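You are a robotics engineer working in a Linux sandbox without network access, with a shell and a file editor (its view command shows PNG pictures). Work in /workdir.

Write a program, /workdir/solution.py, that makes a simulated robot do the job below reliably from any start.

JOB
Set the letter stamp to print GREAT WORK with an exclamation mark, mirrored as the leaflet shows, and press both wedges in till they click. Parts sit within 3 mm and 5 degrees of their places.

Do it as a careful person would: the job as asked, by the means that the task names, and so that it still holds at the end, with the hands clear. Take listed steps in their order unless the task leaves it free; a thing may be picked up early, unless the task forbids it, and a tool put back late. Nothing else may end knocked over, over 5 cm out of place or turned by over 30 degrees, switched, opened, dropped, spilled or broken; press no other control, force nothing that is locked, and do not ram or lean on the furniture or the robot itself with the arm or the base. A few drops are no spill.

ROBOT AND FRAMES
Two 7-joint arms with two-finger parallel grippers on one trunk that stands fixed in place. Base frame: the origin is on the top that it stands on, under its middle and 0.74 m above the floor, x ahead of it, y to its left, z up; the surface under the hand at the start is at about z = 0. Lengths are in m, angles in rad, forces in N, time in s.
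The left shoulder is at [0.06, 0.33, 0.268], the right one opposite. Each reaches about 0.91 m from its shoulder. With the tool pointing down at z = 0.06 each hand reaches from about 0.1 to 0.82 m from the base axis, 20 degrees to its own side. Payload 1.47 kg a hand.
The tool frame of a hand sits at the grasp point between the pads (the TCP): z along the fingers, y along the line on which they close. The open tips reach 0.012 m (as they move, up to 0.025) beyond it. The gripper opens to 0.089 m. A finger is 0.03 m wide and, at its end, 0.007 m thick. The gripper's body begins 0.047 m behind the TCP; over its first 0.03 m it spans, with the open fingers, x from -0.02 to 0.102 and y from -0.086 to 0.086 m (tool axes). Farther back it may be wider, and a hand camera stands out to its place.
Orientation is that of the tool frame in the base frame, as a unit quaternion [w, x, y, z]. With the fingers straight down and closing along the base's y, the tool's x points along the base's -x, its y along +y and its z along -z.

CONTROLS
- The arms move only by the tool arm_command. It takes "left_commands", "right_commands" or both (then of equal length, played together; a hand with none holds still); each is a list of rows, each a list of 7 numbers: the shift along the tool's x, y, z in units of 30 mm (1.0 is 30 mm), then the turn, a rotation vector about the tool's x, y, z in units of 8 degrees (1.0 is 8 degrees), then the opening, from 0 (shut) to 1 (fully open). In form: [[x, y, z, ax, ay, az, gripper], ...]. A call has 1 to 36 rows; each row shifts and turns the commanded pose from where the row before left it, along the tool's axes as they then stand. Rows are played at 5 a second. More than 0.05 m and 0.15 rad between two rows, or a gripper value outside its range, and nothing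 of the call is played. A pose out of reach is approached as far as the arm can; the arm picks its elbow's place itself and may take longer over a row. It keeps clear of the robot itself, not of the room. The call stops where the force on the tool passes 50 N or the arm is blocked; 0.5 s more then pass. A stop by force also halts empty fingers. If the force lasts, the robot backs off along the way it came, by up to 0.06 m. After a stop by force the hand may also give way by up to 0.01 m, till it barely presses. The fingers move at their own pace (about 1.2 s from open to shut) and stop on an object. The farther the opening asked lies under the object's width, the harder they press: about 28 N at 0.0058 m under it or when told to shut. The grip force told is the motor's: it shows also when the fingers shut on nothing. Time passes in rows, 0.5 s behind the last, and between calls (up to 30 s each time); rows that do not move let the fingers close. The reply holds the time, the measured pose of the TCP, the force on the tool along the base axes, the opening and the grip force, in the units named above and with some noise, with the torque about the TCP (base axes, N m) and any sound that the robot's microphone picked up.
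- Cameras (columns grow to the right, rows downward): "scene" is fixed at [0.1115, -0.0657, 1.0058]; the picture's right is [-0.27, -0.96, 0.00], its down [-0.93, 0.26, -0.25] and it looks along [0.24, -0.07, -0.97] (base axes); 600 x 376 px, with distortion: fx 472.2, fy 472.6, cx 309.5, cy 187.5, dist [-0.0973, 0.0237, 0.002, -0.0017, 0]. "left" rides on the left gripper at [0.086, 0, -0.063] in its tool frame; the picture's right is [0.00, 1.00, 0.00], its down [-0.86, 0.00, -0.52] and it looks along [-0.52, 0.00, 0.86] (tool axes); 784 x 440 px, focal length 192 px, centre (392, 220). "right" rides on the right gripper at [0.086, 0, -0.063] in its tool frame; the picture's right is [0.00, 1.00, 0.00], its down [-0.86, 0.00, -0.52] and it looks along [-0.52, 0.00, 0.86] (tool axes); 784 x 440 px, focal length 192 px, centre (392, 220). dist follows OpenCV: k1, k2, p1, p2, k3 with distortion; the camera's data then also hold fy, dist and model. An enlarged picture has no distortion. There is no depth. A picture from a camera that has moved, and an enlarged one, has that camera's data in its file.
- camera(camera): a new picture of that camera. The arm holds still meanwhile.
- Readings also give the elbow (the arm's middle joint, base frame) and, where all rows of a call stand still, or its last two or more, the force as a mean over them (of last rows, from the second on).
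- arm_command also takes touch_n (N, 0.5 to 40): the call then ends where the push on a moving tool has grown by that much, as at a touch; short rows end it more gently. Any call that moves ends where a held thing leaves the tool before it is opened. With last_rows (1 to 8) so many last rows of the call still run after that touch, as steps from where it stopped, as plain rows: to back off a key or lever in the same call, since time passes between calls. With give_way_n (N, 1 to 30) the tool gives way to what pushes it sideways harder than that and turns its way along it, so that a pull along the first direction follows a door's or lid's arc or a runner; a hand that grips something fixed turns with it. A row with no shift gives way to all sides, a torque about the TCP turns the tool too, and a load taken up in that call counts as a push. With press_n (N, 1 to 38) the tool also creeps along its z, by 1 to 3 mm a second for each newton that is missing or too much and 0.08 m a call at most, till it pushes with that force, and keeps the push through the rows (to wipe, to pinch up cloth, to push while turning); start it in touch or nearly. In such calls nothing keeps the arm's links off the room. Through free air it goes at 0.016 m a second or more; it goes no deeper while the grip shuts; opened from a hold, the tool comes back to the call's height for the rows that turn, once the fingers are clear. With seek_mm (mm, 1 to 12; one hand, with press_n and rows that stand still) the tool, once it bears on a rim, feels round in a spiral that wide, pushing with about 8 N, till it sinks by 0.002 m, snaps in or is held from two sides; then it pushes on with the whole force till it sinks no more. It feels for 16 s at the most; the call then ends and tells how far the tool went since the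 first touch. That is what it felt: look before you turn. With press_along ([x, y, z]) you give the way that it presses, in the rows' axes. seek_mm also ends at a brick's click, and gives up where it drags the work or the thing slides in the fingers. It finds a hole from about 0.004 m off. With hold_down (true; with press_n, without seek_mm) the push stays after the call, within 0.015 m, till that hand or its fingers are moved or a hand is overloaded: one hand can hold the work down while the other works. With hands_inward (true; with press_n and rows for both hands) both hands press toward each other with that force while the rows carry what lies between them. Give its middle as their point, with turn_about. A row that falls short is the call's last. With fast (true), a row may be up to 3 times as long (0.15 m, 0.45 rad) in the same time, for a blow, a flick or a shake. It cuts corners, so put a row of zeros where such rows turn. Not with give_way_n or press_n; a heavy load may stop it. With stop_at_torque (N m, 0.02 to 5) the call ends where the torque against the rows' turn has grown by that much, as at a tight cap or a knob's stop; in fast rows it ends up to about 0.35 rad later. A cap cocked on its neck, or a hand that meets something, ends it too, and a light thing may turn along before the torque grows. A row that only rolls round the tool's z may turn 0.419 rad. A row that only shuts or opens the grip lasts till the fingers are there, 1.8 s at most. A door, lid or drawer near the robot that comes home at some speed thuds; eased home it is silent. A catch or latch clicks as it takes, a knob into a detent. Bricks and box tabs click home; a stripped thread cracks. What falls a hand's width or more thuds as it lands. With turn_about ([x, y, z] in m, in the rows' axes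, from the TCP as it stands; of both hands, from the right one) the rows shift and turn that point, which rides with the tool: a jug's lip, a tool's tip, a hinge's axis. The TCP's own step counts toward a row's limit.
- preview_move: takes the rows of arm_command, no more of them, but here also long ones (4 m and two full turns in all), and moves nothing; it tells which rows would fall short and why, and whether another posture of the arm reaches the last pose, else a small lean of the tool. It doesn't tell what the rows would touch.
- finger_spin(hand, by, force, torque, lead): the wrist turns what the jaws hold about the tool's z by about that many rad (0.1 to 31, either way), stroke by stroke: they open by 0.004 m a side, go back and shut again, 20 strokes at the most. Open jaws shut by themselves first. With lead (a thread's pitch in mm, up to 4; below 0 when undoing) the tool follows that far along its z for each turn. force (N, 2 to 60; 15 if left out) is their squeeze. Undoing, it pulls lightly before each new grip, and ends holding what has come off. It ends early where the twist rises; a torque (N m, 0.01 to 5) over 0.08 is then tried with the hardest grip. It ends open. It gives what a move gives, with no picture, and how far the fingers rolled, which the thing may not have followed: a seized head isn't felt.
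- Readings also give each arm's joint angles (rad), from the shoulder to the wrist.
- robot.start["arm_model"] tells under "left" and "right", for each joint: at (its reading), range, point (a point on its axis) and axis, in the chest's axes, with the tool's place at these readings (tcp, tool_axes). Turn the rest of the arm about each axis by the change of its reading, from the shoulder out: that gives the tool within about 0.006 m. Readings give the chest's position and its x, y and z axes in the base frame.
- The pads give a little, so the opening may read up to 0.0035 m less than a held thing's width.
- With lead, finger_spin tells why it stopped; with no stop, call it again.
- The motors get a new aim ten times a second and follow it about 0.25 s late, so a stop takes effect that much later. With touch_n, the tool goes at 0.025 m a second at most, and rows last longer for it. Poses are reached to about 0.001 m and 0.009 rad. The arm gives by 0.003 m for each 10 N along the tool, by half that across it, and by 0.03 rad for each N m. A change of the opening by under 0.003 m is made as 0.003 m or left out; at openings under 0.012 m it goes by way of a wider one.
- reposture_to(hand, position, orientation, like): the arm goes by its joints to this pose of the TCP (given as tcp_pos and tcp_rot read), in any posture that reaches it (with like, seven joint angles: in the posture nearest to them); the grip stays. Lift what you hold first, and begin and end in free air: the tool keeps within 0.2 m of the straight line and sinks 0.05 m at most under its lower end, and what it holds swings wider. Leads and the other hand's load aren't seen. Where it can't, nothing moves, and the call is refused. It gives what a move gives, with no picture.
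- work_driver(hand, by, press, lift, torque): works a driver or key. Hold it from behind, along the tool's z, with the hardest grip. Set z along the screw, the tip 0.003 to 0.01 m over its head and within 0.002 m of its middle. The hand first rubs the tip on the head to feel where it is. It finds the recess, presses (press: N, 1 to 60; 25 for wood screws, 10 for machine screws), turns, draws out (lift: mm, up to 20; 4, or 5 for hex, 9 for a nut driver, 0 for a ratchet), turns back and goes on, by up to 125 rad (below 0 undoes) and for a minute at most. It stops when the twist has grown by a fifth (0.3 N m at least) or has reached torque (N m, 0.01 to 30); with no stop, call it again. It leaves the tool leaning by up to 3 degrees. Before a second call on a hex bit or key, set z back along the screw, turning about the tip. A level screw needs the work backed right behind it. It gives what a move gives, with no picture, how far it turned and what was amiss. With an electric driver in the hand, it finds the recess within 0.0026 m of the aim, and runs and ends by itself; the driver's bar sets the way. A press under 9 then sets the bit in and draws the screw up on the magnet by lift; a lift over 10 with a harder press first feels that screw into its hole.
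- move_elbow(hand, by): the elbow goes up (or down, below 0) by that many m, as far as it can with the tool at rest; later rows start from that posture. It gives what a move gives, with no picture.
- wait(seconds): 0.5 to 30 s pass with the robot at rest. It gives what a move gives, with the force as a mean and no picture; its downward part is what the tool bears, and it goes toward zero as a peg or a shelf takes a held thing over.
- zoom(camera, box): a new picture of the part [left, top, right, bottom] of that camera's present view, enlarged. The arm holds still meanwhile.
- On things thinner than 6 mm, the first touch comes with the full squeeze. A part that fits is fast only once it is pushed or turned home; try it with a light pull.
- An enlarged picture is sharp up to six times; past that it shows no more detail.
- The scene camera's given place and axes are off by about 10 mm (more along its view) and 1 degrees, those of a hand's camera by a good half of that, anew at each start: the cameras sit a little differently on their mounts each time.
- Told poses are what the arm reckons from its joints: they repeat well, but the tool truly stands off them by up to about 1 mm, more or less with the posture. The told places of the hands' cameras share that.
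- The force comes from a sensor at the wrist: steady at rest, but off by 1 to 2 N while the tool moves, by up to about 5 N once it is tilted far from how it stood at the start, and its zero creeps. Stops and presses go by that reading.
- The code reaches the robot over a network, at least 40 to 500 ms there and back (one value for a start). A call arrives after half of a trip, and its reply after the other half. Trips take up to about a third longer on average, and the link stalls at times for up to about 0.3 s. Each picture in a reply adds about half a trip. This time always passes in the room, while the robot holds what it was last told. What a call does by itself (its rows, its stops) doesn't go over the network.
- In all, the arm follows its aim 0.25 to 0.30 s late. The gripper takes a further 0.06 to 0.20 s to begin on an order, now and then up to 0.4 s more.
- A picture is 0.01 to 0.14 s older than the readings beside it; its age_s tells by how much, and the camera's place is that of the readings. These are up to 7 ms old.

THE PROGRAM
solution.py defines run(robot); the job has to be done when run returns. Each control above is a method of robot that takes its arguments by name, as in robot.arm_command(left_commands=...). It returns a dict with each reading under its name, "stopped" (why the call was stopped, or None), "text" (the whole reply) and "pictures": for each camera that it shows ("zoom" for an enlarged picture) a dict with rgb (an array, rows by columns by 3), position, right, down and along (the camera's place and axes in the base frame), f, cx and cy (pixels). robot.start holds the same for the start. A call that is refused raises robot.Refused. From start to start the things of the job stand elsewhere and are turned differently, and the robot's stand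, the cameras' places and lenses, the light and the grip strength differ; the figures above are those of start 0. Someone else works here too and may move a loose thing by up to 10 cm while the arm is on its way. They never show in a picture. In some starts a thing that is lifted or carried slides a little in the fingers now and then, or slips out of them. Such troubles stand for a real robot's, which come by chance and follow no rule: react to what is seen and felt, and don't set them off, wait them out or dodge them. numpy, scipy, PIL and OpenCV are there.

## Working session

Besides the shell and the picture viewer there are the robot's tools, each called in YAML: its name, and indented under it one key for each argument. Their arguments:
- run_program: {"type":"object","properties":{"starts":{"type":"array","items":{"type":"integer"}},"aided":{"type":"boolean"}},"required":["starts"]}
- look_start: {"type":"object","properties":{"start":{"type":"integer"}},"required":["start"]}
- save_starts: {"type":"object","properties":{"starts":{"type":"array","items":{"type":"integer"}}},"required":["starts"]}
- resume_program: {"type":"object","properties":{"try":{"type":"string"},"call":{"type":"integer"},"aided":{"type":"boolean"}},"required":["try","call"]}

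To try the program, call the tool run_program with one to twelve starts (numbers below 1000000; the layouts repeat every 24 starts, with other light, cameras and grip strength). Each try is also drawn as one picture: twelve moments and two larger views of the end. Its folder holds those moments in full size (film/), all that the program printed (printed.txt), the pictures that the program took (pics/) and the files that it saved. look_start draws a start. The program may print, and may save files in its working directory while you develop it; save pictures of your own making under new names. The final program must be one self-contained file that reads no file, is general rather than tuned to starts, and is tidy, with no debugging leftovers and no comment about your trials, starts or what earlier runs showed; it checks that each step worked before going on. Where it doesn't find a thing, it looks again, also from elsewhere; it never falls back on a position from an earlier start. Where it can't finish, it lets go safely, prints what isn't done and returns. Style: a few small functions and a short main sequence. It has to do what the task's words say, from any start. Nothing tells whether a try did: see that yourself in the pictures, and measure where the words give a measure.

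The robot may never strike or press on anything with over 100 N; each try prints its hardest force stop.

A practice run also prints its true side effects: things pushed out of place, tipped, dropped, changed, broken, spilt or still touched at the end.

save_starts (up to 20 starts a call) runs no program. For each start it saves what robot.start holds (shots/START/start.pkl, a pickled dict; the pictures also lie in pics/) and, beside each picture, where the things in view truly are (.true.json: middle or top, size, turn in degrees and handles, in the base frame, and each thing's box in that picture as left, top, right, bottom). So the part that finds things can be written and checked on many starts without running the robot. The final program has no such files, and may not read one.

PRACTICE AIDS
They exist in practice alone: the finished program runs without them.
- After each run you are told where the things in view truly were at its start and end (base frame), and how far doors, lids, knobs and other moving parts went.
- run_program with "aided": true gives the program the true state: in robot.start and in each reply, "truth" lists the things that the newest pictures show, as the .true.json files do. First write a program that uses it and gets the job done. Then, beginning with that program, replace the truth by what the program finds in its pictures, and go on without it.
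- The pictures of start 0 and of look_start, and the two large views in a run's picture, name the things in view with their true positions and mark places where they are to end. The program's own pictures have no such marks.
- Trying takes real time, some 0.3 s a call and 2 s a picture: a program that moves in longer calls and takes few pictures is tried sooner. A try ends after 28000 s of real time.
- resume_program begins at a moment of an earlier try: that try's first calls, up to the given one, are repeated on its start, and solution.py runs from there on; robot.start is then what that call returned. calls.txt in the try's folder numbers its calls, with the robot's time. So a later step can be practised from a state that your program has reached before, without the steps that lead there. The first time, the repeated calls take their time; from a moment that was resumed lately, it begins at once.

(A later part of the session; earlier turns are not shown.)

```bash
cd /workdir && ls && wc -l src/*.py && cat src/h_handle.py
```

```text
build.sh
dat.py
ed.py
glyph0.pkl
glyph1.pkl
he0.npy
kin.py
lg.sh
lib0.py
m0.txt
mk.sh
mock.py
mont.py
mounts.pkl
off.py
ov.py
pics
runs
shots
solution.py
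src
start0
t1.py
t10.py
t11.py
t12.py
t13.py
t14.py
t15.py
t16.py
t17.py
t2.py
t3.py
t4.py
t5.py
t6.py
t7.py
t8.py
t9.py
truth.py
v
vis0.py
  107 src/a_geometry.py
  131 src/b_kit.py
  138 src/c_arm.py
  196 src/d_vision.py
   96 src/e_parts.py
  114 src/f_plan.py
  125 src/g_bench.py
  265 src/h_handle.py
   42 src/x_collect.py
   77 src/x_debug.py
 1291 total


# ---------------------------------------------------------------------------------------- handling

def look_again(bench, part):
    """See from above the grip how the part lies now, and note that."""
    if part.kind == 'bar':
        starts = part.pose @ pose(*np.transpose(list(product((-6, -3, 0, 3, 6), (-16, -8, 0, 8, 16)))))
        view = bench.eye.look(part.place, 1.7)
        seen, support = best_fit(part, starts, [view], (4, 4, 0, 3, 0, 0), bench.frame_boxes(), (5, 3, 2.5, 1.2, 0.7))
        seen = along_bar(seen, view, ON_TABLE)[0] if support > 0.4 else None
    else:
        kinds, rests = (['wedge'], WEDGE_RESTS) if part.kind == 'wedge' else (GLYPHS, UPRIGHT)
        seen = recognise([bench.eye.look(part.place, 4)], part.place, kinds, rests, expected=part)
    bench.loose.remove(part)
    if seen is None:
        raise Trouble(f'the {part.kind} is not where it was')
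    bench.loose.append(seen.turned_like(part.pose))
    return bench.loose[-1]


def pick(bench, part, width, route):
    """Go along the route, grip the part and lift it."""
    arm = bench.arm
    arm.opening = width + PLAY
    if not arm.move(*route[:-1]):
        raise Trouble(f'the way to the {part.kind} was blocked')
    seen = look_again(bench, part)
    distance, angle = apart(part.pose, seen.pose)
    if seen.kind != part.kind or distance > 6 or angle > 8:
        raise Trouble(f'the {part.kind} lies otherwise than expected')
    grip = stop_of(seen.pose @ inv(part.pose) @ tool_pose(route[-1]))
    bench.loose.remove(seen)
    if not (arm.move(raised(grip, 32), speed=CARRY) and arm.move(grip, speed=SLOW, touch_n=8)):
        arm.move(raised(grip, HOVER), speed=CARRY)
        raise Trouble(f'the fingers met something beside the {part.kind}')
    arm.grip(0)
    if not -4.5 < arm.width - width < 2.5:
        arm.grip(width + PLAY)
        arm.move(raised(grip, HOVER), speed=CARRY)
        raise Trouble(f'the fingers did not close on the {part.kind}')
    bench.held = seen.moved(inv(arm.tool))
    bench.held.pose[1, 3] = 0
    carry(bench, raised(grip, HOVER))


def carry(bench, *stops, speed=CARRY, **options):
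    """Move with the held part; False if it was stopped by a touch."""
    width = bench.arm.width
    arrived = bench.arm.move(*stops, speed=speed, **options)
    if not arrived:
        bench.arm.grip(0)
    if bench.arm.width < width - 3:
        kind, bench.held = bench.held.kind, None
        raise Trouble(f'the {kind} slipped out')
    return arrived


def check_hold(bench):
    """See how the part sits in the fingers, where it may have slid."""
    held = bench.held
    view = bench.eye.look(apply(bench.arm.tool, [held.place])[0], 1.5 if held.kind == 'bar' else 4)
    slides = [pose(x, 0, z, pitch=turn) for x, z, turn in product((0, -4, 4), (0, 4, 8, -4), (0, -6, 6, -14, 14))]
    for tried in (slides[:1], slides):
        starts = [view.tool @ pose(*held.place) @ slide @ pose(*-held.place) @ held.pose for slide in tried]
        seen, support = best_fit(held, starts, [view], IN_HAND, (), (3, 2, 1.2, 0.7), view.tool)
        if held.kind == 'bar':
            seen, support = along_bar(seen, view, IN_HAND, view.tool)
        if support > 0.6:
            break
    if support > 0.35:
        bench.held = seen.moved(inv(view.tool))


def let_go(bench, play):
    """Open the fingers and lift them off the part."""
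    arm, part = bench.arm, bench.held.moved(bench.arm.tool)
    arm.grip(arm.width + 2 + play)
    bench.held = None
    arm.move(raised(arm.aim, HOVER), speed=CARRY)
    return part


def free_spots(bench, radius):
    """Places on the table with room around them that the hand can reach from any side."""
    spots = np.array(list(product(range(180, 480, 30), bench.frame.place[1] + np.arange(-300, 360, 30), [15])))
    reach = np.linalg.norm((spots - SHOULDER)[:, :2], axis=1)
    return spots[(clearance(spots[:, None], radius, bench.boxes()) > 0) & (reach > 340) & (reach < 620)]


def put_down(bench):
    """Stand the held part on a free spot, as upright as the grip allows."""
    check_hold(bench)
    arm, held, boxes = bench.arm, bench.held, bench.boxes()
    moves = np.array([pose(*spot[:2], 0, yaw) for spot in free_spots(bench, 46) for yaw in range(-180, 180, 30)])
    way = sum(np.linalg.norm(place_of(moves) - end, axis=1) for end in (arm.aim[:3], bench.frame.place))
    goals, costs = [], []
    for upright, pitch, height in landings(held):
        tool = tool_pose([0, 0, height, 0, pitch])
        tool[:2, 3] = -place_of(tool @ held.pose)[:2]
        stops = np.array([stop_of(move @ tool) for move in moves])
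        handy = can_go_on(arm, held.moved(tool), moves, boxes)
        goals, costs = [*goals, *stops], [*costs, *way / 60 + abs(stops[:, 3] - arm.aim[3]) / 90 - 30 * upright - 20 * handy]
    choice = plan(arm, goals, np.array(costs), HOVER + 10, np.r_[hand_balls(arm.width + PLAY), load_balls(held)], boxes)
    if choice is None or not carry(bench, *choice[1][:-1]):
        raise Trouble(f'the {held.kind} could not be taken to a free place')
    goal = choice[1][-1]
    carry(bench, raised(goal, 14), speed=2 * SLOW)
    carry(bench, raised(goal, 0.2), speed=2 * CREEP, touch_n=4)
    bench.loose.append(let_go(bench, PLAY).settled())


def fetch(bench, part):
    """Take a part that lies awkwardly to a free spot, and stand it up if that can be done."""
    _, costs, stops, widths = zip(*fetching_grips(part))
    choice = plan(bench.arm, stops, np.array(costs), HOVER, hand_balls(max(widths) + PLAY), bench.boxes(but=part))
    if choice is None:
        raise Trouble(f'the {part.kind} is out of reach')
    pick(bench, part, widths[choice[0]], choice[1])
    put_down(bench)


def check_frame(bench):
    """See where the frame stands now."""
    view = bench.eye.look(bench.frame.place, 1.6)
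    hidden = [part.moved(bench.frame.pose).box(1.5) for part in bench.seated]
    hidden += [bench.held.moved(view.tool).box(2)] if bench.held else []
    frame, support = best_fit(bench.frame, [bench.frame.pose], [view], FRAME_SPREAD, hidden)
    if support < 0.3:
        raise Trouble('the frame is not where it was')
    bench.frame = frame


def stop_at(bench, slot, x, y, z, yaw=0):
    """The stop that holds the part this far off its place in the frame."""
    held = bench.held
    tool = bench.frame.pose @ slot.pose @ pose(x, y, z, yaw) @ inv(held.pose)
    return stop_of(tool)


def above_place(bench, slot):
    return (inv(bench.frame.pose @ slot.pose) @ bench.arm.tool @ bench.held.pose)[2, 3]


def lower_block(bench, slot):
    """Feel for the rim, move over against the bar, go down into the line and along it to the place."""
    def stops(*path):
        return [stop_at(bench, slot, gap, y * np.sign(slot.place[1]), z + error) for y, z in path]

    gap, error, rim = 0 if slot.kind == 'wedge' else -2.5, 0, RIM - FLOOR
    if not carry(bench, *stops((2, 32), (2, rim + 4)), speed=SLOW, touch_n=6):
        return False
    if not carry(bench, *stops((2, rim - 4)), speed=CREEP, touch_n=4):
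        error = above_place(bench, slot) - rim - 0.6
        carry(bench, *stops((2, rim + 1.8), (-1, rim + 1.8)), speed=2 * CREEP)
    carry(bench, *stops((-1, rim - 4), (0, 1.5), (0, 0.8)), speed=2 * CREEP, touch_n=8)
    height = above_place(bench, slot)
    if height - error > (7 if slot.kind == 'wedge' else 3):
        return False
    if gap:
        carry(bench, stop_at(bench, slot, 0, 0, height), speed=CREEP, touch_n=5)
    return True


def lower_bar(bench, slot):
    """Straight down; an end that bears on the rim is felt into its notch."""
    carry(bench, stop_at(bench, slot, 0, 0, 14), speed=SLOW, touch_n=5)
    carry(bench, stop_at(bench, slot, 0, 0, 0.8), speed=CREEP, touch_n=5)
    for _ in range(3):
        if above_place(bench, slot) < 2.5:
            break
        bench.arm.play([[0] * 7] * 2, press_n=8, seek_mm=3)
        bench.arm.aim = stop_of(bench.arm.tool)
    return above_place(bench, slot) < 2.5


def set_in_frame(bench, slot):
    """Carry the held part to its place, lower it in and let go."""
    arm, held = bench.arm, bench.held
    turns = (0, 180) if held.kind == 'bar' else (0,)
    balls = np.r_[hand_balls(arm.width), load_balls(held)]
    boxes = [*bench.fixed_boxes(), *(part.box(1.5) for part in bench.loose)]
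    choice = plan(arm, [stop_at(bench, slot, 0, 0, 0, turn) for turn in turns], 0, HOVER - FLOOR, balls, boxes)
    if choice is None or not carry(bench, *choice[1][:-1]):
        raise Trouble(f'the {held.kind} could not be taken to the frame')
    held.pose = held.pose @ pose(yaw=turns[choice[0]])
    for _ in range(4):
        check_frame(bench)
        check_hold(bench)
        if (lower_bar if held.kind == 'bar' else lower_block)(bench, slot):
            let_go(bench, 6)
            return
        carry(bench, raised(arm.aim, HOVER - FLOOR - above_place(bench, slot)), speed=SLOW)
    raise Trouble(f'the {held.kind} does not go into its place')


def is_in_place(bench, slot):
    """Whether a picture shows the part within 3 mm and 5 degrees of its place."""
    due = slot.moved(bench.frame.pose)
    view = bench.eye.look(due.place, 1.6 if slot.kind == 'bar' else 4)
    seen, support = best_fit(due, due.pose @ pose(np.array([0, -2, 2])), [view], IN_FRAME)
    distance, angle = apart(due.pose, seen.pose)
    return support > 0.2 and distance < 3 and angle < 5


def press_wedge(bench, slot, clicks):
    """Press on the wedge with the shut fingertips, harder and harder, till one more click has been heard."""
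    arm, wedge = bench.arm, slot.moved(bench.frame.pose)
    yaw = arm.aim[3] + wrap(yaw_of(wedge.pose) - arm.aim[3], 180)
    shift = -np.cos(np.radians(yaw - yaw_of(wedge.pose))) * (FINGER / 2 - 4)
    top = grip_stop(wedge, yaw, 0, shift, FLOOR + slot.size[2])
    arm.grip(0)
    arm.move(raised(top, 12), speed=CARRY)
    for depth in (4, 9, 13, 16, 19, 22):
        if not arm.move(raised(top, -depth), speed=2 * CREEP) or arm.clicks > clicks:
            break
    arm.move(raised(top, HOVER), speed=2 * SLOW)
    return arm.clicks > clicks


def place(bench, slot):
    """One step toward having the part in its place; True once it is there."""
    part = bench.find(slot.kind)
    bench.go_home()
    choice = plan(bench.arm, setting_grips(part), 0, HOVER, hand_balls(part.size[1] + PLAY), bench.boxes(but=part))
    if choice is None:
        fetch(bench, part)
        return False
    pick(bench, part, part.size[1], choice[1])
    set_in_frame(bench, slot)
    if not is_in_place(bench, slot):
        print('not in place', slot.kind)
    return True


def install(bench, slot):
    """Find the part for this place and set it there; a step that fails is begun anew."""
    clicks = bench.arm.clicks
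    for _ in range(12):
        try:
            if place(bench, slot):
                break
        except Trouble as trouble:
            print(f'Trying again: {trouble}.')
            if bench.held:
                put_down(bench)
    else:
        raise Trouble(f'the {slot.kind} could not be set')
    bench.wanted.remove(slot)
    bench.seated.append(slot)
    if slot.kind == 'wedge' and not any(press_wedge(bench, slot, clicks) for _ in range(2)):
        print('A wedge did not click.')


def run(robot):
    bench = Bench(robot)
    try:
        park_left_arm(robot)
        bench.arm.move(raised(bench.arm.aim, max(360 - bench.arm.aim[2], 0)))
        bench.find_frame()
        for slot in list(bench.wanted):
            install(bench, slot)
    except Trouble as trouble:
        print(f'Stopped: {trouble}.')
    bench.go_home()
```

```bash
cd /workdir && cat src/a_geometry.py src/b_kit.py src/c_arm.py
```

```text
"""Set the letter stamp to GREAT WORK! and lock both lines with their wedges.

The right hand does the job with its own camera; the left one is parked.  Lengths are in mm and
angles in degrees.  A pose is a 4x4 matrix in the base frame.  A stop is a pose of the tool written
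as (x, y, z, yaw, pitch): yaw is the heading of the camera's side, a positive pitch lowers that side.
"""
from collections import Counter
from functools import lru_cache
from itertools import islice, product
from operator import itemgetter

import cv2
import numpy as np
from numpy.linalg import inv
from scipy.spatial.transform import Rotation

SHOULDER = np.array([60, -330, 268])


class Trouble(Exception):
    """A step did not work."""


# ---------------------------------------------------------------------------------------- geometry

def pose(x=0, y=0, z=0, yaw=0, pitch=0, roll=0):
    """The pose with this place and these angles; arrays give an array of poses."""
    values = np.stack(np.broadcast_arrays(x, y, z, yaw, pitch, roll), -1).astype(float)
    flat = values.reshape(-1, 6)
    out = np.tile(np.eye(4), (len(flat), 1, 1))
    out[:, :3, :3] = Rotation.from_euler('ZYX', flat[:, 3:], degrees=True).as_matrix()
    out[:, :3, 3] = flat[:, :3]
    return out.reshape(values.shape[:-1] + (4, 4))


def compose(rotation, place):
    out = np.eye(4)
    out[:3, :3], out[:3, 3] = rotation.as_matrix(), place
    return out


def apply(matrix, points):
    return np.asarray(points, float) @ np.swapaxes(matrix[..., :3, :3], -1, -2) + matrix[..., None, :3, 3]


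def place_of(matrix):
    return matrix[..., :3, 3]


def yaw_of(matrix):
    return np.degrees(np.arctan2(matrix[1, 0], matrix[0, 0]))


def apart(first, second):
    """The distance and the angle between two poses."""
    step = inv(first) @ second
    return np.linalg.norm(place_of(step)), np.degrees(Rotation.from_matrix(step[:3, :3]).magnitude())


def wrap(angle, period=360):
    return (angle + period / 2) % period - period / 2


def tool_pose(stops):
    return pose(*np.moveaxis(np.asarray(stops, float), -1, 0), roll=180)


def bearing(place):
    return np.degrees(np.arctan2(place[1] - SHOULDER[1], place[0] - SHOULDER[0]))


def stop_of(tool):
    """The stop of a tool pose; the yaw is written so that the wrist never turns through its end stop."""
    ahead = bearing(place_of(tool))
    return np.array([*place_of(tool), ahead + wrap(yaw_of(tool) - ahead), -np.degrees(np.arcsin(tool[2, 0]))])


def swung(stop, place):
    """The stop taken to another place, with the wrist left as it is."""
    return np.array([*place, stop[3] + bearing(place) - bearing(stop), stop[4]])


def raised(stop, by):
    return stop + np.array([0, 0, by, 0, 0])


def steps_along(stops, shift, turn):
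    """Fill in between the stops (of one route or of many) so that no step is longer than given."""
    stops = np.asarray(stops, float)
    legs = [stops[..., :1, :]]
    for k in range(stops.shape[-2] - 1):
        start, way = stops[..., k:k + 1, :], np.diff(stops[..., k:k + 2, :], axis=-2)
        count = int(np.ceil(max(np.linalg.norm(way[..., :3], axis=-1).max() / shift,
                                np.linalg.norm(way[..., 3:], axis=-1).max() / turn, 1e-9)))
        legs.append(start + way * np.arange(1, count + 1)[:, None] / count)
    return np.concatenate(legs, -2)


def clearance(centres, radii, boxes):
    """How far the balls (..., n, 3) stay from the boxes, each given as (pose, half size, padding)."""
    least = np.full(centres.shape[:-2], np.inf)
    for where, half, padding in boxes:
        outside = np.maximum(np.abs((centres - place_of(where)) @ where[:3, :3]) - half, 0)
        gaps = np.sqrt(np.einsum('...i,...i', outside, outside)) - radii - padding
        least = np.minimum(least, gaps.min(-1))
    return least


# ----------------------------------------------------------------------------------------- the kit
# The x of the frame and of each part runs along the lines of type, y toward the letters' heads.

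POCKET, NOTCH = np.array([125.9, 66.4]), 17
FLOOR, RIM, BAR_TOP = 12, 22.1, 26                # heights in the frame
RELIEF = 2                                        # how far a letter stands out of its block
LINES = ('GREAT', 'WORK!')
WIDTHS = {'G': 24, 'R': 21, 'E': 19, 'A': 24, 'T': 21, 'W': 28, 'O': 23, 'K': 22, '!': 15, 'wedge': 14}
SIZES = {**{kind: (width - 0.6, 23.4, 25) for kind, width in WIDTHS.items()},
         'wedge': (13.4, 23.4, 23.4), 'bar': (138.6, 15.5, 13.8), 'frame': (153.2, 89.9, RIM)}
SYMMETRIC = ('O', 'bar', 'wedge')                 # these look and work the same after half a turn
GLYPHS = {                                        # outlines as seen on the blocks; holes run clockwise
    'G': ['-3.3 9.2 -6.4 7.8 -7.8 6.3 -8.6 4.5 -5 3.6 -3.5 5.4 -2 6.2 .8 6.3 2.7 5.6 4.1 4.4 4.9 2.4 5.1 -1.7 '
          '4.1 -4.3 3.2 -5.4 1 -6.5 -1.6 -6.5 -3.9 -5.9 -5.2 -5 -5.2 -2.3 -1 -2.3 -1 .5 -8.9 .5 -8.9 -6.4 -5.9 -8.4 '
          '-2.1 -9.4 2.3 -9.3 4.2 -8.7 6.2 -7.4 7.5 -6.1 8.4 -3.9 8.9 -1.3 8.9 2.3 7.6 5.8 5.6 7.8 3.2 9 .8 9.4'],
    'R': ['-6.2 7.7 -7.3 5.4 -7.4 2 -5.9 -.3 -3.5 -1.7 -8.4 -9.4 -4.1 -9.4 .2 -2.3 4.5 -2.3 4.5 -9.4 8.4 -9.4 '
          '8.4 9.4 -2.1 9.4 -4.2 8.9', '-3.6 4.3 -2.9 5.7 -1.3 6.4 4.5 6.4 4.5 .8 -1.1 .8 -2.6 1.3 -3.6 2.9'],
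    'E': ['-6.8 9.4 -6.8 6.4 3.6 6.4 3.6 1.8 -6 1.8 -6 -1.4 3.6 -1.4 3.6 -6.2 -7.4 -6.2 -7.4 -9.4 7.4 -9.4 7.4 9.4'],
    'A': ['-2.4 9.4 -9.2 -9.4 -5.2 -9.4 -3.5 -4.6 3.5 -4.6 5.2 -9.4 9.2 -9.4 2.4 9.4', '0 6.1 2.6 -1.7 -2.6 -1.7'],
    'T': ['-8 9.4 -8 6.2 -1.9 6.2 -1.9 -9.4 1.9 -9.4 1.9 6.2 8 6.2 8 9.4'],
    'W': ['11.8 9.4 8.1 9.4 5.2 -4.9 2 9.4 -2 9.4 -5.2 -4.9 -8.1 9.4 -11.8 9.4 -7.4 -9.4 -3 -9.4 0 5 3 -9.4 7.4 -9.4'],
    'O': ['1.5 9.4 -1.5 9.4 -4.1 8.7 -6.2 7.5 -7.2 6.5 -8.6 4.1 -9.2 1.5 -9.2 -1.5 -8.4 -4.4 -7.3 -6.3 -5.3 -8.1 '
          '-1.6 -9.4 1.6 -9.4 5.3 -8.1 7.3 -6.3 8.4 -4.4 9.2 -1.5 9.2 1.5 8.6 4.1 7.2 6.5 6.2 7.5 4.1 8.7',
          '1.2 6.4 2.9 5.7 4.3 4.2 5.2 1.6 5.2 -1.4 4.5 -3.9 3.5 -5.3 1.4 -6.3 -1.4 -6.3 -3.5 -5.3 -4.5 -3.9 '
          '-5.2 -1.4 -5.2 1.6 -4.3 4.2 -2.9 5.7 -1.2 6.4'],
    'K': ['-8.3 9.4 -.3 1.4 -8.8 -9.4 -4.2 -9.4 2.5 -.8 4.7 -2.5 4.7 -9.4 8.8 -9.4 8.8 9.4 4.7 9.4 4.7 1.2 -3.5 9.4'],
    '!': ['-1.9 -5.8 -1.9 -9.4 1.9 -9.4 1.9 -5.8', '-1.9 9.4 -1.6 -3.8 1.6 -3.8 1.9 9.4'],
}
GLYPHS = {kind: [np.array(text.split(), float).reshape(-1, 2) for text in texts] for kind, texts in GLYPHS.items()}
SHEET = pose(roll=60)                             # the leaflet's sheet, from the middle of its foot
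DRAWINGS = [(0, 48, 1), (134, 44, 1), (-133, 214, 1), (-108, 28, 0.4), (-119, 114, 0.5), (-10, 130, 0.5),
            (148, 128, 0.5), (1, 214, 0.5), (120, 203, 0.5)]              # middle on the sheet, darkness
CUBE = np.array(list(product((-1, 1), repeat=3)), float)
UPRIGHT = [pose()]
TOPPLED = [pose(pitch=90), pose(pitch=-90), pose(roll=90), pose(roll=-90), pose(roll=180)]
WEDGE_RESTS = [pose(), pose(pitch=90), pose(roll=90), pose(roll=180)]


def profile(kind):
    """A part's side view (x, z) about its middle; the wedge tapers toward its foot."""
    x, _, z = np.array(SIZES[kind]) / 2
    half = [(x - 2.5, -z), (x, 7 - z), (x, z)] if kind == 'wedge' else [(x, -z), (x, z)]
    return np.array(half + [(-u, v) for u, v in half[::-1]])


def sides(outline):
    """The sides of a closed outline: start, end and outward direction."""
    ends = np.roll(outline, -1, 0)
    along = (ends - outline) / np.linalg.norm(ends - outline, axis=1, keepdims=True)
    return zip(outline, ends, along[:, ::-1] * (1, -1))


@lru_cache
def edges_of(kind, lettered):
    """A part's edges: start, end, and two directions, from either of which the edge can be seen."""
    _, y, z = np.array(SIZES[kind]) / 2
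    faces, edges = list(sides(profile(kind))), []
    for (a, b, out), (_, _, after) in zip(faces, faces[1:] + faces[:1]):
        edges += [[(a[0], s * y, a[1]), (b[0], s * y, b[1]), (out[0], 0, out[1]), (0, s, 0)] for s in (-1, 1)]
        edges.append([(b[0], -y, b[1]), (b[0], y, b[1]), (out[0], 0, out[1]), (after[0], 0, after[1])])
    for outline in GLYPHS.get(kind, []) if lettered else []:
        for a, b, out in sides(outline):
            edges += [[(*a, level), (*b, level), (*s * out, 0), (*s * out, 0)] for s, level in ((1, z), (-1, z + RELIEF))]
    for u, v in product(*POCKET[:, None] / 2 * (-1, 1)) if kind == 'frame' else []:
        edges += [[(u, v, z), (*end, z), (0, 0, 1), (0, 0, 1)] for end in ((0, v), (u, np.sign(v) * NOTCH / 2))]
    return np.array(edges)


class Thing:
    """The frame, or a loose part, with the pose of its middle."""

    def __init__(self, kind, where):
        self.kind, self.pose = kind, where
        self.size = np.array(SIZES[kind], float)

    @property
    def place(self):
        return place_of(self.pose)

    @property
    def upright(self):
        return self.pose[2, 2] > 0.9

    def moved(self, by):
        return Thing(self.kind, by @ self.pose)

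    def turned_like(self, other):
        """The same thing, with its axes turned half round if that changes nothing and suits the other pose."""
        flip = self.kind in SYMMETRIC and np.trace(self.pose[:3, :2].T @ other[:3, :2]) < 0
        return Thing(self.kind, self.pose @ pose(yaw=180 * flip))

    def settled(self):
        """The same thing at rest on the table, on the side that it has most nearly down."""
        up = self.pose[:3, np.abs(self.pose[2, :3]).argmax()]
        level, _ = Rotation.align_vectors([(0, 0, np.sign(up[2]))], [up])
        return resting(self.kind, *self.place[:2], compose(level * Rotation.from_matrix(self.pose[:3, :3]), 0))

    def corners(self):
        return apply(self.pose, [(x, s * self.size[1] / 2, z) for x, z in profile(self.kind) for s in (-1, 1)])

    def box(self, padding=0):
        """The box around it, the raised letter and the frame's handles included."""
        more = np.array([34, 0, 2] if self.kind == 'frame' else [0, 0, RELIEF * (self.kind in GLYPHS)])
        return self.pose @ pose(z=more[2] / 2), self.size / 2 + more * (1, 1, 0.5), padding


def resting(kind, x, y, turn):
    """A thing turned this way that lies on the table at x, y."""
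    thing = Thing(kind, pose(x, y) @ turn)
    thing.pose[2, 3] = RELIEF * (kind in GLYPHS and turn[2, 2] < -0.9) - thing.corners()[:, 2].min()
    return thing


def leaflet_box(leaflet, padding):
    return leaflet @ SHEET @ pose(0, 150, -100), np.array([210, 150, 100]), padding



def assembly():
    """The parts in the leaflet's order, each at its place in the frame's axes."""
    def seated(kind, x, y):
        return Thing(kind, pose(x, y, FLOOR + (SIZES[kind][2] - RIM) / 2))

    letters, wedges = [], []
    for line, y in zip(LINES, (20.6, -20.6)):
        kinds = [*line, 'wedge']
        room = np.array([WIDTHS[kind] + 0.4 for kind in kinds])
        *blocks, wedge = map(seated, kinds, room.sum() / 2 - np.cumsum(room) + room / 2, [y] * len(kinds))
        letters, wedges = letters + blocks, wedges + [wedge]
    return [seated('bar', 0, 0), *letters, *wedges]

# ----------------------------------------------------------------------------------------- the arm

TIPS = 24.9                       # how far the nearly shut fingertips reach beyond the TCP
FINGER = 30                       # a finger's width
FULL_OPENING = 88.8
FAST, CARRY, SLOW, CREEP = 220, 110, 25, 6        # mm/s


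def hand_balls(opening):
    """Balls (x, y, z, radius) that fill the fingers, their links, the gripper and its camera."""
    tips = TIPS - 13 * (opening / FULL_OPENING) ** 3
    balls = [(x, side * (opening / 2 + 3.5), tips - back, 4)
             for side in (-1, 1) for x in (-11, -4, 4, 11) for back in (4, 13, 23, 34)]
    for side in (-1, 1):
        balls += [(0, side * (opening / 2 + 13), -26, 17), (0, side * (opening / 2 + 21), -48, 21),
                  (18, side * 28, -90, 24), (-18, side * 28, -90, 24)]
    balls += [(0, 0, -125, 52), (0, 0, -175, 48), (0, 0, -225, 48), (50, 0, -90, 20), (84, 0, -68, 23)]
    return np.array(balls, float)


class Chain:
    """The right arm's kinematics, worked out for many postures at once."""

    def __init__(self, start):
        model, chest = start['arm_model']['right'], np.array(start['chest position'])
        self.zero = np.array(model['at'])
        self.low, self.high = np.array(model['range']).T
        self.points = 1000 * (model['point'] + chest)
        self.axes = model['axis'] / np.linalg.norm(model['axis'], axis=1, keepdims=True)
        self.cross = np.cross(np.eye(3), self.axes[:, None])
        self.tool = compose(Rotation.from_matrix(np.transpose(model['tool_axes'])), 1000 * (model['tcp'] + chest))

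    def forward(self, joints):
        """The tool's poses, and the points and directions of the joints' axes."""
        link, points, axes = np.tile(np.eye(4), (len(joints), 1, 1)), [], []
        for point, axis, cross, angle in zip(self.points, self.axes, self.cross, (joints - self.zero).T):
            points.append(link[:, :3, :3] @ point + place_of(link))
            axes.append(link[:, :3, :3] @ axis)
            sin, cos = np.sin(angle)[:, None, None], np.cos(angle)[:, None, None]
            link[:, :3, :3] = link[:, :3, :3] @ (np.eye(3) + sin * cross + (1 - cos) * cross @ cross)
            link[:, :3, 3] = points[-1] - link[:, :3, :3] @ point
        return link @ self.tool, np.stack(points, 1), np.stack(axes, 1)

    def solve(self, joints, goals, rounds):
        """Change the joints as little as takes the tool to its goals; also tells where that worked."""
        for _ in range(rounds):
            tools, points, axes = self.forward(joints)
            turns = Rotation.from_matrix(goals[:, :3, :3] @ tools[:, :3, :3].transpose(0, 2, 1)).as_rotvec()
            error = np.concatenate([place_of(goals - tools) / 1000, 0.3 * turns], 1)
            slopes = np.concatenate([np.cross(axes, place_of(tools)[:, None] - points) / 1000, 0.3 * axes], 2)
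            normal = slopes.transpose(0, 2, 1) @ slopes + 1e-4 * np.eye(6)
            step = (slopes @ np.linalg.solve(normal, error[..., None]))[..., 0]
            joints = joints + step / np.maximum(1, np.abs(step).max(1, keepdims=True) / 0.4)
        within = ((joints > self.low + 0.05) & (joints < self.high - 0.05)).all(1)
        return joints, within & (np.linalg.norm(error, axis=1) < 2e-3)

    def postures(self, stops):
        """The plain elbow-up posture at each of these stops, and where there is one."""
        seeds = [[np.radians(bearing(s)), -0.4, 0, 2.3, 0, 1.2, np.radians(bearing(s) - s[3])] for s in stops]
        return self.solve(np.array(seeds), tool_pose(stops), 12)

    def follow(self, joints, tools):
        """Which paths (routes, steps, 4, 4) the arm can follow, and where its forearm passes."""
        able, forearms = np.ones(len(joints), bool), []
        for goals in tools.swapaxes(0, 1):
            joints, reached = self.solve(joints, goals, 3)
            able &= reached
            _, points, axes = self.forward(joints)
            forearms.append(points[:, 4:5] - axes[:, 4:5] * np.array([0, 100, 200, 300])[:, None])
        return able, np.concatenate(forearms, 1)


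def read_tool(reply, hand='right'):
    w, x, y, z = reply[hand + '_tcp_rot']
    return compose(Rotation.from_quat([x, y, z, w]), 1000 * np.array(reply[hand + '_tcp_pos']))


def rows_through(tools, opening):
    steps = inv(tools[:-1]) @ tools[1:]
    turns = Rotation.from_matrix(steps[:, :3, :3]).as_rotvec(degrees=True)
    return np.c_[place_of(steps) / 30, turns / 8, np.full(len(steps), opening / FULL_OPENING)].tolist()


def reposture(robot, hand, stop, like):
    x, y, z, w = Rotation.from_matrix(tool_pose(stop)[:3, :3]).as_quat()
    return robot.reposture_to(hand=hand, position=[v / 1000 for v in stop[:3]], orientation=[w, x, y, z],
                              like=list(like))


def park_left_arm(robot):
    """Straight up, then out to its own side."""
    tool = read_tool(robot.start, 'left')
    lift = np.linspace(0, max(450 - tool[2, 3], 1), 12)
    robot.arm_command(left_commands=rows_through(pose(z=lift) @ tool, FULL_OPENING))
    reposture(robot, 'left', (330, 650, 450, 0, 0), (-0.7, 0, 0, 1.5, 0, 1.6, -0.7))


class Arm:
    """The right arm.  It keeps the commanded stop (aim) beside the last readings."""

    def __init__(self, robot):
        self.robot, self.chain, self.opening, self.clicks = robot, Chain(robot.start), FULL_OPENING, 0
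        self.note(robot.start)
        self.aim = stop_of(self.tool)

    def note(self, reply):
        self.reply, self.tool, self.width = reply, read_tool(reply), 1000 * reply['right_width']
        self.joints = np.array(reply['right_joint angles'])
        self.clicks += any(sound in reply['text'].partition('heard')[2] for sound in ('snap', 'click'))

    def jump(self, stop):
        """Go by the joints to a stop high above the table."""
        self.note(reposture(self.robot, 'right', stop, self.chain.postures([stop])[0][0]))
        self.aim = np.array(stop, float)

    def play(self, rows, **options):
        for first in range(0, len(rows), 36):
            self.note(self.robot.arm_command(right_commands=rows[first:first + 36], **options))
            if self.reply['stopped']:
                self.aim = stop_of(self.tool)
                return False
        return True

    def move(self, *stops, speed=FAST, **options):
        """Go through the stops in straight lines; False if something stopped the arm."""
        path = steps_along([self.aim, *stops], speed / 5, 8)
        self.aim = path[-1]
        return len(path) == 1 or self.play(rows_through(tool_pose(path), self.opening), **options)

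    def can_follow(self, route):
        rows = rows_through(tool_pose(steps_along([self.aim, *route], 150, 30)), self.opening)
        return not rows or 'fall short' not in self.robot.preview_move(right_commands=rows[:36])['text']

    def grip(self, opening):
        self.opening = opening
        return self.play([[0] * 6 + [opening / FULL_OPENING]] * 2)
```

```bash
cd /workdir && cat src/d_vision.py src/e_parts.py
```

```text
# ------------------------------------------------------------------------------------------ seeing

def told_pose(picture):
    axes = Rotation.from_matrix(np.transpose([picture['right'], picture['down'], picture['along']]))
    return compose(axes, 1000 * np.array(picture['position']))


class View:
    """A picture of the hand's camera, with the camera's pose and the hand in front of it."""

    def __init__(self, picture, mount, lens, opening):
        self.told = told_pose(picture)
        self.camera, self.tool = self.told @ mount, self.told @ inv(lens)
        self.focal, self.centre = picture['f'], np.array([picture['cx'], picture['cy']]) - 0.5
        self.image = cv2.GaussianBlur(picture['rgb'].astype(np.float32), (0, 0), 0.8)
        self.hand = [(self.tool @ pose(*ball[:3]), ball[3], 0) for ball in hand_balls(opening)[:-5]]

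    def project(self, points, camera=None):
        camera = self.camera if camera is None else camera
        local = (points - place_of(camera)) @ camera[:3, :3]
        return self.centre + self.focal * local[..., :2] / np.maximum(local[..., 2:], 5)

    def on_level(self, pixel, z):
        """The point at height z that shows at this pixel."""
        ray = self.camera[:3, :3] @ [*(pixel - self.centre) / self.focal, 1]
        return place_of(self.camera) + ray * (z - self.camera[2, 3]) / min(ray[2], -1e-3)

    def scale(self, point):
        """Pixels per mm at this point."""
        return self.focal / max((point - place_of(self.camera)) @ self.camera[:3, 2], 5)

    def clear_of(self, boxes):
        """A picture that is 1 where neither the hand nor one of the boxes shows."""
        mask = np.ones(self.image.shape[:2], np.float32)
        for where, half, padding in [*self.hand, *boxes]:
            corners = self.project(apply(where, CUBE * (half + padding)))
            cv2.fillConvexPoly(mask, cv2.convexHull(corners.astype(np.int32)), 0)
        return mask


class Eye:
    """The right hand's camera.  lens is its told pose on the tool, mount the way that it truly sits off that."""

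    def __init__(self, arm):
        picture = arm.robot.start['pictures']['right']
        self.arm, self.lens, self.mount, self.lenses = arm, inv(arm.tool) @ told_pose(picture), np.eye(4), []
        self.focal, self.size = picture['f'], np.array(picture['rgb'].shape[1::-1])

    def facing(self, target, yaw, pitch, distance):
        """The stop from which the camera looks at the target."""
        camera = tool_pose([0, 0, 0, yaw, pitch]) @ self.lens
        return stop_of(tool_pose([*target - distance * camera[:3, 2] - place_of(camera), yaw, pitch]))

    def enlarge(self, pixel, zoom):
        half = self.size / 2 / zoom
        pixel = np.clip(pixel, half + 0.01, self.size - half - 0.01)
        picture = self.arm.robot.zoom(camera='right', box=[*pixel - half, *pixel + half])['pictures']['zoom']
        self.lenses.append(inv(self.arm.tool) @ told_pose(picture))
        lenses = np.array(self.lenses)
        self.lens = compose(Rotation.from_matrix(lenses[:, :3, :3]).mean(), np.median(place_of(lenses), 0))
        return View(picture, self.mount, self.lens, self.arm.width)

    def look(self, target, zoom):
        local = apply(inv(self.arm.tool @ self.lens @ self.mount), [target])[0]
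        return self.enlarge(self.size / 2 + self.focal * local[:2] / max(local[2], 5), zoom)

    def overlook(self):
        """A wide picture of what lies in front of the fingers."""
        return self.enlarge(self.size * (0.5, 0.335), 5 / 3)


def sample(image, pixels, border=cv2.BORDER_CONSTANT):
    return cv2.remap(image, pixels.astype(np.float32), None, cv2.INTER_LINEAR, borderMode=border)


def find_oblong(views, kind, hidden, slack):
    """Search the table for the four top edges of the frame or the bar; slack allows for unsure views."""
    length, width, height = SIZES[kind]
    cell, middle = 2, np.array([330, -180])
    grid = np.stack(np.meshgrid(*[np.arange(-560, 560, cell)] * 2), -1)
    level = np.dstack([grid + middle, np.full(grid.shape[:2], height)])
    flats = []
    for view in views:
        pixels = view.project(level)
        shade = cv2.GaussianBlur(np.log(sample(view.image, pixels).mean(2) + 15), (0, 0), 0.6)
        seen = cv2.erode(sample(view.clear_of(hidden), pixels), np.ones((7, 7))) > 0.99
        flats.append(np.dstack([*np.clip(np.gradient(shade), -0.12, 0.12)[::-1] * seen, seen]).astype(np.float32))
    best = (-1, None)
    for yaw in np.arange(-180, 0, 2.0):
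        turn = pose(yaw=yaw)[:2, :2]
        pixels = (grid @ turn.T + 560) / cell
        sums = np.zeros((4,) + grid.shape[:2], np.float32)
        for flat in flats:
            turned = sample(flat, pixels)
            for axis, span in enumerate([(1, int(width / cell) | 1), (int(length / cell) | 1, 1)]):
                slope = np.abs(cv2.blur(turned[..., :2] @ turn[:, axis].astype(np.float32), span))
                sums[axis] += cv2.dilate(slope, np.ones((slack, slack)))
                sums[axis + 2] += cv2.blur(turned[..., 2], span)
        ends, flanks = sums[:2] / (sums[2:] + 0.5)
        along, across = round(length / 2 / cell), round(width / 2 / cell)
        flanks = np.roll(flanks, across, 0) * np.roll(flanks, -across, 0)
        beyond = np.maximum(np.roll(flanks, 2 * along, 1), np.roll(flanks, -2 * along, 1))
        score = np.maximum(flanks - beyond, 0) * np.sqrt(np.roll(ends, along, 1) * np.roll(ends, -along, 1))
        peak = np.unravel_index(score.argmax(), score.shape)
        if score[peak] > best[0]:
            best = score[peak], resting(kind, *turn @ grid[peak] + middle, pose(yaw=yaw))
    return best[1], best[0] ** (1 / 3)


def find_leaflet(views, near):
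    """The pose of the leaflet's foot, from the pattern of its drawings, and how well that matches."""
    spots = np.stack(np.meshgrid(np.arange(-195, 200, 13), np.arange(10, 260, 13), [0]), -1).reshape(-1, 3)
    pattern = sum(dark * np.clip(np.min((45, 27) - np.abs(spots[:, :2] - (u, v)), 1) / 10, 0, 1)
                  for u, v, dark in DRAWINGS)
    match = 0
    for step, turn, count in ((12, 5, 12), (4, 2, 4), (1.5, 0.5, 4)):
        x, y, yaw = np.meshgrid(*[np.arange(-count, count + 1)] * 2, np.arange(-5, 6))
        poses = near @ pose(step * x.ravel(), step * y.ravel(), 0, turn * yaw.ravel())
        points, scores, weights = apply(poses @ SHEET, spots).astype(np.float32), 0, 0
        for view in views:
            shade = np.log(view.image.mean(2) + 15)
            shade = cv2.GaussianBlur(shade, (0, 0), 25) - cv2.GaussianBlur(shade, (0, 0), 2.5)
            shade, seen = np.moveaxis(sample(np.dstack([shade, view.clear_of([])]), view.project(points)), -1, 0)
            count = seen.sum(1, keepdims=True) + 1
            a, b = (seen * (v - (seen * v).sum(1, keepdims=True) / count) for v in (shade, pattern))
            scores += count[:, 0] * (a * b).sum(1) / np.sqrt((a * a).sum(1) * (b * b).sum(1) + 1e-3)
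            weights += count[:, 0]
        scores = scores / (weights + 100)
        near, match = poses[scores.argmax()], scores.max()
    return near, match


def edge_points(thing, view, outline_only=False):
    """Points on those edges of a thing that face the camera, and the edges' directions, in its own axes."""
    eye = apply(inv(thing.pose), [place_of(view.camera)])[0]
    points, directions, spacing = [], [], {'frame': 2.5, 'bar': 5}.get(thing.kind, 1.2)
    for start, end, *faces in edges_of(thing.kind, thing.upright):
        length = np.linalg.norm(end - start)
        if sum(face @ (eye - start) > 0 for face in faces) in ((1,) if outline_only else (1, 2)):
            count = max(round(length / spacing), 14 if thing.kind == 'bar' else 1)
            points += [start + (end - start) * (k + 1) / (count + 1) for k in range(count)]
            directions += [(end - start) / length] * count
    return np.array(points), np.array(directions)


def match_edges(thing, view, mask, reach):
    """Look across the thing's edges, up to reach mm, for the edges in the picture."""
    points, directions = edge_points(thing, view, outline_only=reach > 3)
    pixels = view.project(apply(thing.pose, points))
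    along = view.project(apply(thing.pose, points + directions)) - pixels
    along /= np.linalg.norm(along, axis=1, keepdims=True) + 1e-9
    across, span = along[:, ::-1] * (1, -1), max(round(reach * view.scale(thing.place)), 2)
    offsets = np.arange(-span - 2, span + 3)
    lines = pixels[:, None] + offsets[:, None] * across[:, None]
    strip = np.mean([sample(view.image, lines + k * along[:, None]) for k in (-2, 0, 2)], 0)
    slopes = np.linalg.norm(strip[:, 2:] - strip[:, :-2], axis=2)
    best = (slopes * np.exp(-0.5 * (offsets[1:-1] / span) ** 2))[:, 1:-1].argmax(1) + 1
    before, peak, after = (slopes[np.arange(len(best)), best + k] for k in (-1, 0, 1))
    shift = offsets[best + 1] + np.clip(0.5 * (after - before) / np.maximum(2 * peak - before - after, 1e-6), -1, 1)
    seen = sample(mask, lines).min(1) > 0.99
    found = (peak >= np.maximum(before, after)) & (peak > 3.5)
    return points[seen], (pixels + shift[:, None] * across)[seen], across[seen], found[seen]


def fit(thing, views, spread, hidden=(), reaches=(2.5, 1.2, 0.7), axes=np.eye(4)):
    """Move the thing till its edges lie on those in the pictures; gives the share that then do.

    spread tells how far it may move: along and about the axes, as (x, y, z, yaw, pitch, roll).
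    With twelve numbers, the camera's place on the hand is found with it.
    """
    spread = np.r_[spread, np.zeros(6)][:12]
    free, pivot = np.flatnonzero(spread), compose(Rotation.from_matrix(axes[:3, :3]), thing.place)
    local, cameras = inv(pivot) @ thing.pose, [view.camera for view in views]
    masks, change = [view.clear_of(hidden) for view in views], np.zeros(12)

    def misses(change):
        where, mount = pivot @ pose(*change[:6]) @ local, pose(*change[6:])
        return np.concatenate([((view.project(apply(where, points), camera @ mount) - pixels) * across).sum(1)
                               / view.scale(thing.place)
                               for view, camera, (points, pixels, across, _) in zip(views, cameras, matches)])

    for reach in reaches:
        matches = [match_edges(thing, view, mask, reach) for view, mask in zip(views, masks)]
        found = np.concatenate([match[3] for match in matches])
        for _ in range(5):
            miss = misses(change)
            slopes = np.stack([misses(change + 0.01 * np.eye(12)[k]) - miss for k in free], 1) / 0.01
            weighted = slopes.T * found / reach ** 2 / (1 + (miss / (0.1 + reach / 6)) ** 2)
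            change[free] -= np.linalg.solve(weighted @ slopes + np.diag(spread[free] ** -2.0),
                                            weighted @ miss + change[free] / spread[free] ** 2)
        thing.pose = pivot @ pose(*change[:6]) @ local
        for view, camera in zip(views, cameras):
            view.camera = camera @ pose(*change[6:])
    return (found & (np.abs(misses(change)) < 0.35)).sum() / (len(found) + 10)



ON_TABLE = (3, 3, 0, 6, 0, 0)
IN_HAND = (1.5, 0.4, 1, 0.7, 2, 0.5)
IN_FRAME = (2, 1, 0.7, 3, 2, 2)


def tints(view, size):
    """How red, wooden and inky the pixels are, against the colour that prevails within size pixels."""
    logs = np.log(cv2.GaussianBlur(view.image, (0, 0), 0.7) + 12)
    tint = logs - logs[..., 1:2]
    coarse = np.clip(128 + 200 * tint[::4, ::4], 0, 255).astype(np.uint8)
    usual = cv2.resize(cv2.medianBlur(coarse, int(size / 4) | 1), tint.shape[1::-1]).astype(np.float32)
    red, _, blue = np.moveaxis(tint - (usual - 128) / 200, -1, 0)
    wedge = np.clip((red - 0.3) / 0.25, 0, 1)
    wood, ink = np.clip((red - blue - 0.06) / 0.18, 0, 1), np.clip((blue - 0.08) / 0.25, 0, 1)
    return np.dstack([wedge, wood * (1 - wedge), ink * (1 - wedge)])


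def coloured_spots(view, hidden):
    """The places where something small and coloured shows, the plainest first."""
    colour = tints(view, 90).sum(2) * view.clear_of(hidden)
    blobs = cv2.GaussianBlur(colour, (0, 0), 4.5) - cv2.GaussianBlur(colour, (0, 0), 13)
    peaks = np.argwhere((blobs > 0.08) & (blobs == cv2.dilate(blobs, np.ones((21, 21)))))
    return [view.on_level(peak[::-1], 15) for peak in sorted(peaks, key=lambda peak: -blobs[tuple(peak)])]


def painted(thing, view, corner, shrink, size):
    """The tints that a part would give in a shrunken square of the picture."""
    def pixels(points):
        return np.round(16 * (view.project(points) - corner) / shrink).astype(np.int32)

    picture = np.zeros((size, size, 3), np.uint8)
    colour = (255, 0, 0) if thing.kind == 'wedge' else (0, 255, 0)
    cv2.fillConvexPoly(picture, cv2.convexHull(pixels(thing.corners())), colour, shift=4)
    if thing.kind in GLYPHS and (place_of(view.camera) - thing.place) @ thing.pose[:3, 2] > thing.size[2] / 2:
        for level in thing.size[2] / 2 + np.array([0, RELIEF]):
            outlines = [pixels(apply(thing.pose, np.insert(line, 2, level, 1))) for line in GLYPHS[thing.kind]]
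            cv2.fillPoly(picture, outlines, (0, 0, 255), shift=4)
    return picture.astype(np.float32) / 255


class Patch:
    """The tints of a picture within reach of a place, against which parts are tried."""
    CELL, SIZE, WEIGHTS = 0.75, 72, np.float32([1, 0.7, 1.3])

    def __init__(self, view, near, reach):
        self.view, self.near, self.margin = view, near, round(reach / self.CELL)
        self.shrink = self.CELL * view.scale(near)
        self.corner = view.project(near) - self.shrink * self.SIZE / 2
        cells = np.stack(np.meshgrid(*[np.arange(-self.margin, self.SIZE + self.margin)] * 2), -1)
        colours = tints(view, 90 * view.scale(near)) * view.clear_of([])[..., None]
        self.seen = cv2.GaussianBlur(sample(colours, self.corner + self.shrink * cells), (0, 0), 0.7) * self.WEIGHTS

    def match(self, thing):
        """How well the part explains the tints, from 0 to 1, and the part shifted to where it does so best."""
        picture = painted(thing, self.view, self.corner, self.shrink, self.SIZE)
        picture = cv2.GaussianBlur(picture, (0, 0), 0.7) * self.WEIGHTS
        norm = np.linalg.norm(picture) + 1e-6
        _, score, _, (u, v) = cv2.minMaxLoc(cv2.matchTemplate(self.seen, picture, cv2.TM_CCORR) / norm)
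        around = self.seen[v:v + self.SIZE, u:u + self.SIZE][cv2.dilate(picture.sum(2), np.ones((11, 11))) > 0]
        pixel = self.view.project(thing.place) + self.shrink * (np.array([u, v]) - self.margin)
        shift = self.view.on_level(pixel, thing.place[2]) - thing.place
        return score / max(np.linalg.norm(around), norm / 3), thing.moved(pose(*shift))

    def likely(self, kinds, rests):
        """The parts that explain the tints best."""
        found = [max((self.match(resting(kind, *self.near[:2], pose(yaw=yaw) @ rest))
                      for yaw in range(quarter, quarter + 90, 9)), key=itemgetter(0))
                 for kind, rest, quarter in product(kinds, rests, range(0, 360, 90))]
        return [thing for score, thing in sorted(found, key=itemgetter(0))[-6:] if score > 0.85]


def recognise(views, near, kinds, rests, expected=None):
    """The part that lies on the table near a place, or None; where it is a close thing, the expected one."""
    patches = [Patch(view, near, 18) for view in views]
    trials = [(0, thing) for patch in patches for thing in patch.likely(kinds, rests)]
    trials += [(0.015, patches[0].match(expected)[1])] if expected else []
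    rated = [(0, None)]
    for bonus, thing in trials:
        support = fit(thing, views, ON_TABLE)
        score = np.mean([patch.match(thing)[0] for patch in patches])
        rated += [(score + support / 4 + bonus, thing)] * int(score > 0.87 and support > 0.35)
    return max(rated, key=itemgetter(0))[1]


def best_fit(thing, starts, views, spread, *options):
    """Fit the thing from each of several poses; gives the best result and its support."""
    things = [Thing(thing.kind, start) for start in starts]
    supports = [fit(trial, views, spread, *options) for trial in things]
    return things[np.argmax(supports)], max(supports)


def along_bar(bar, view, spread, axes=np.eye(4)):
    """Fit the bar from several places along its length, as the edges of an end are easily taken for each other."""
    return best_fit(bar, bar.pose @ pose(np.arange(-3, 4)), [view], spread, (), (1.2, 0.8, 0.6), axes)
```

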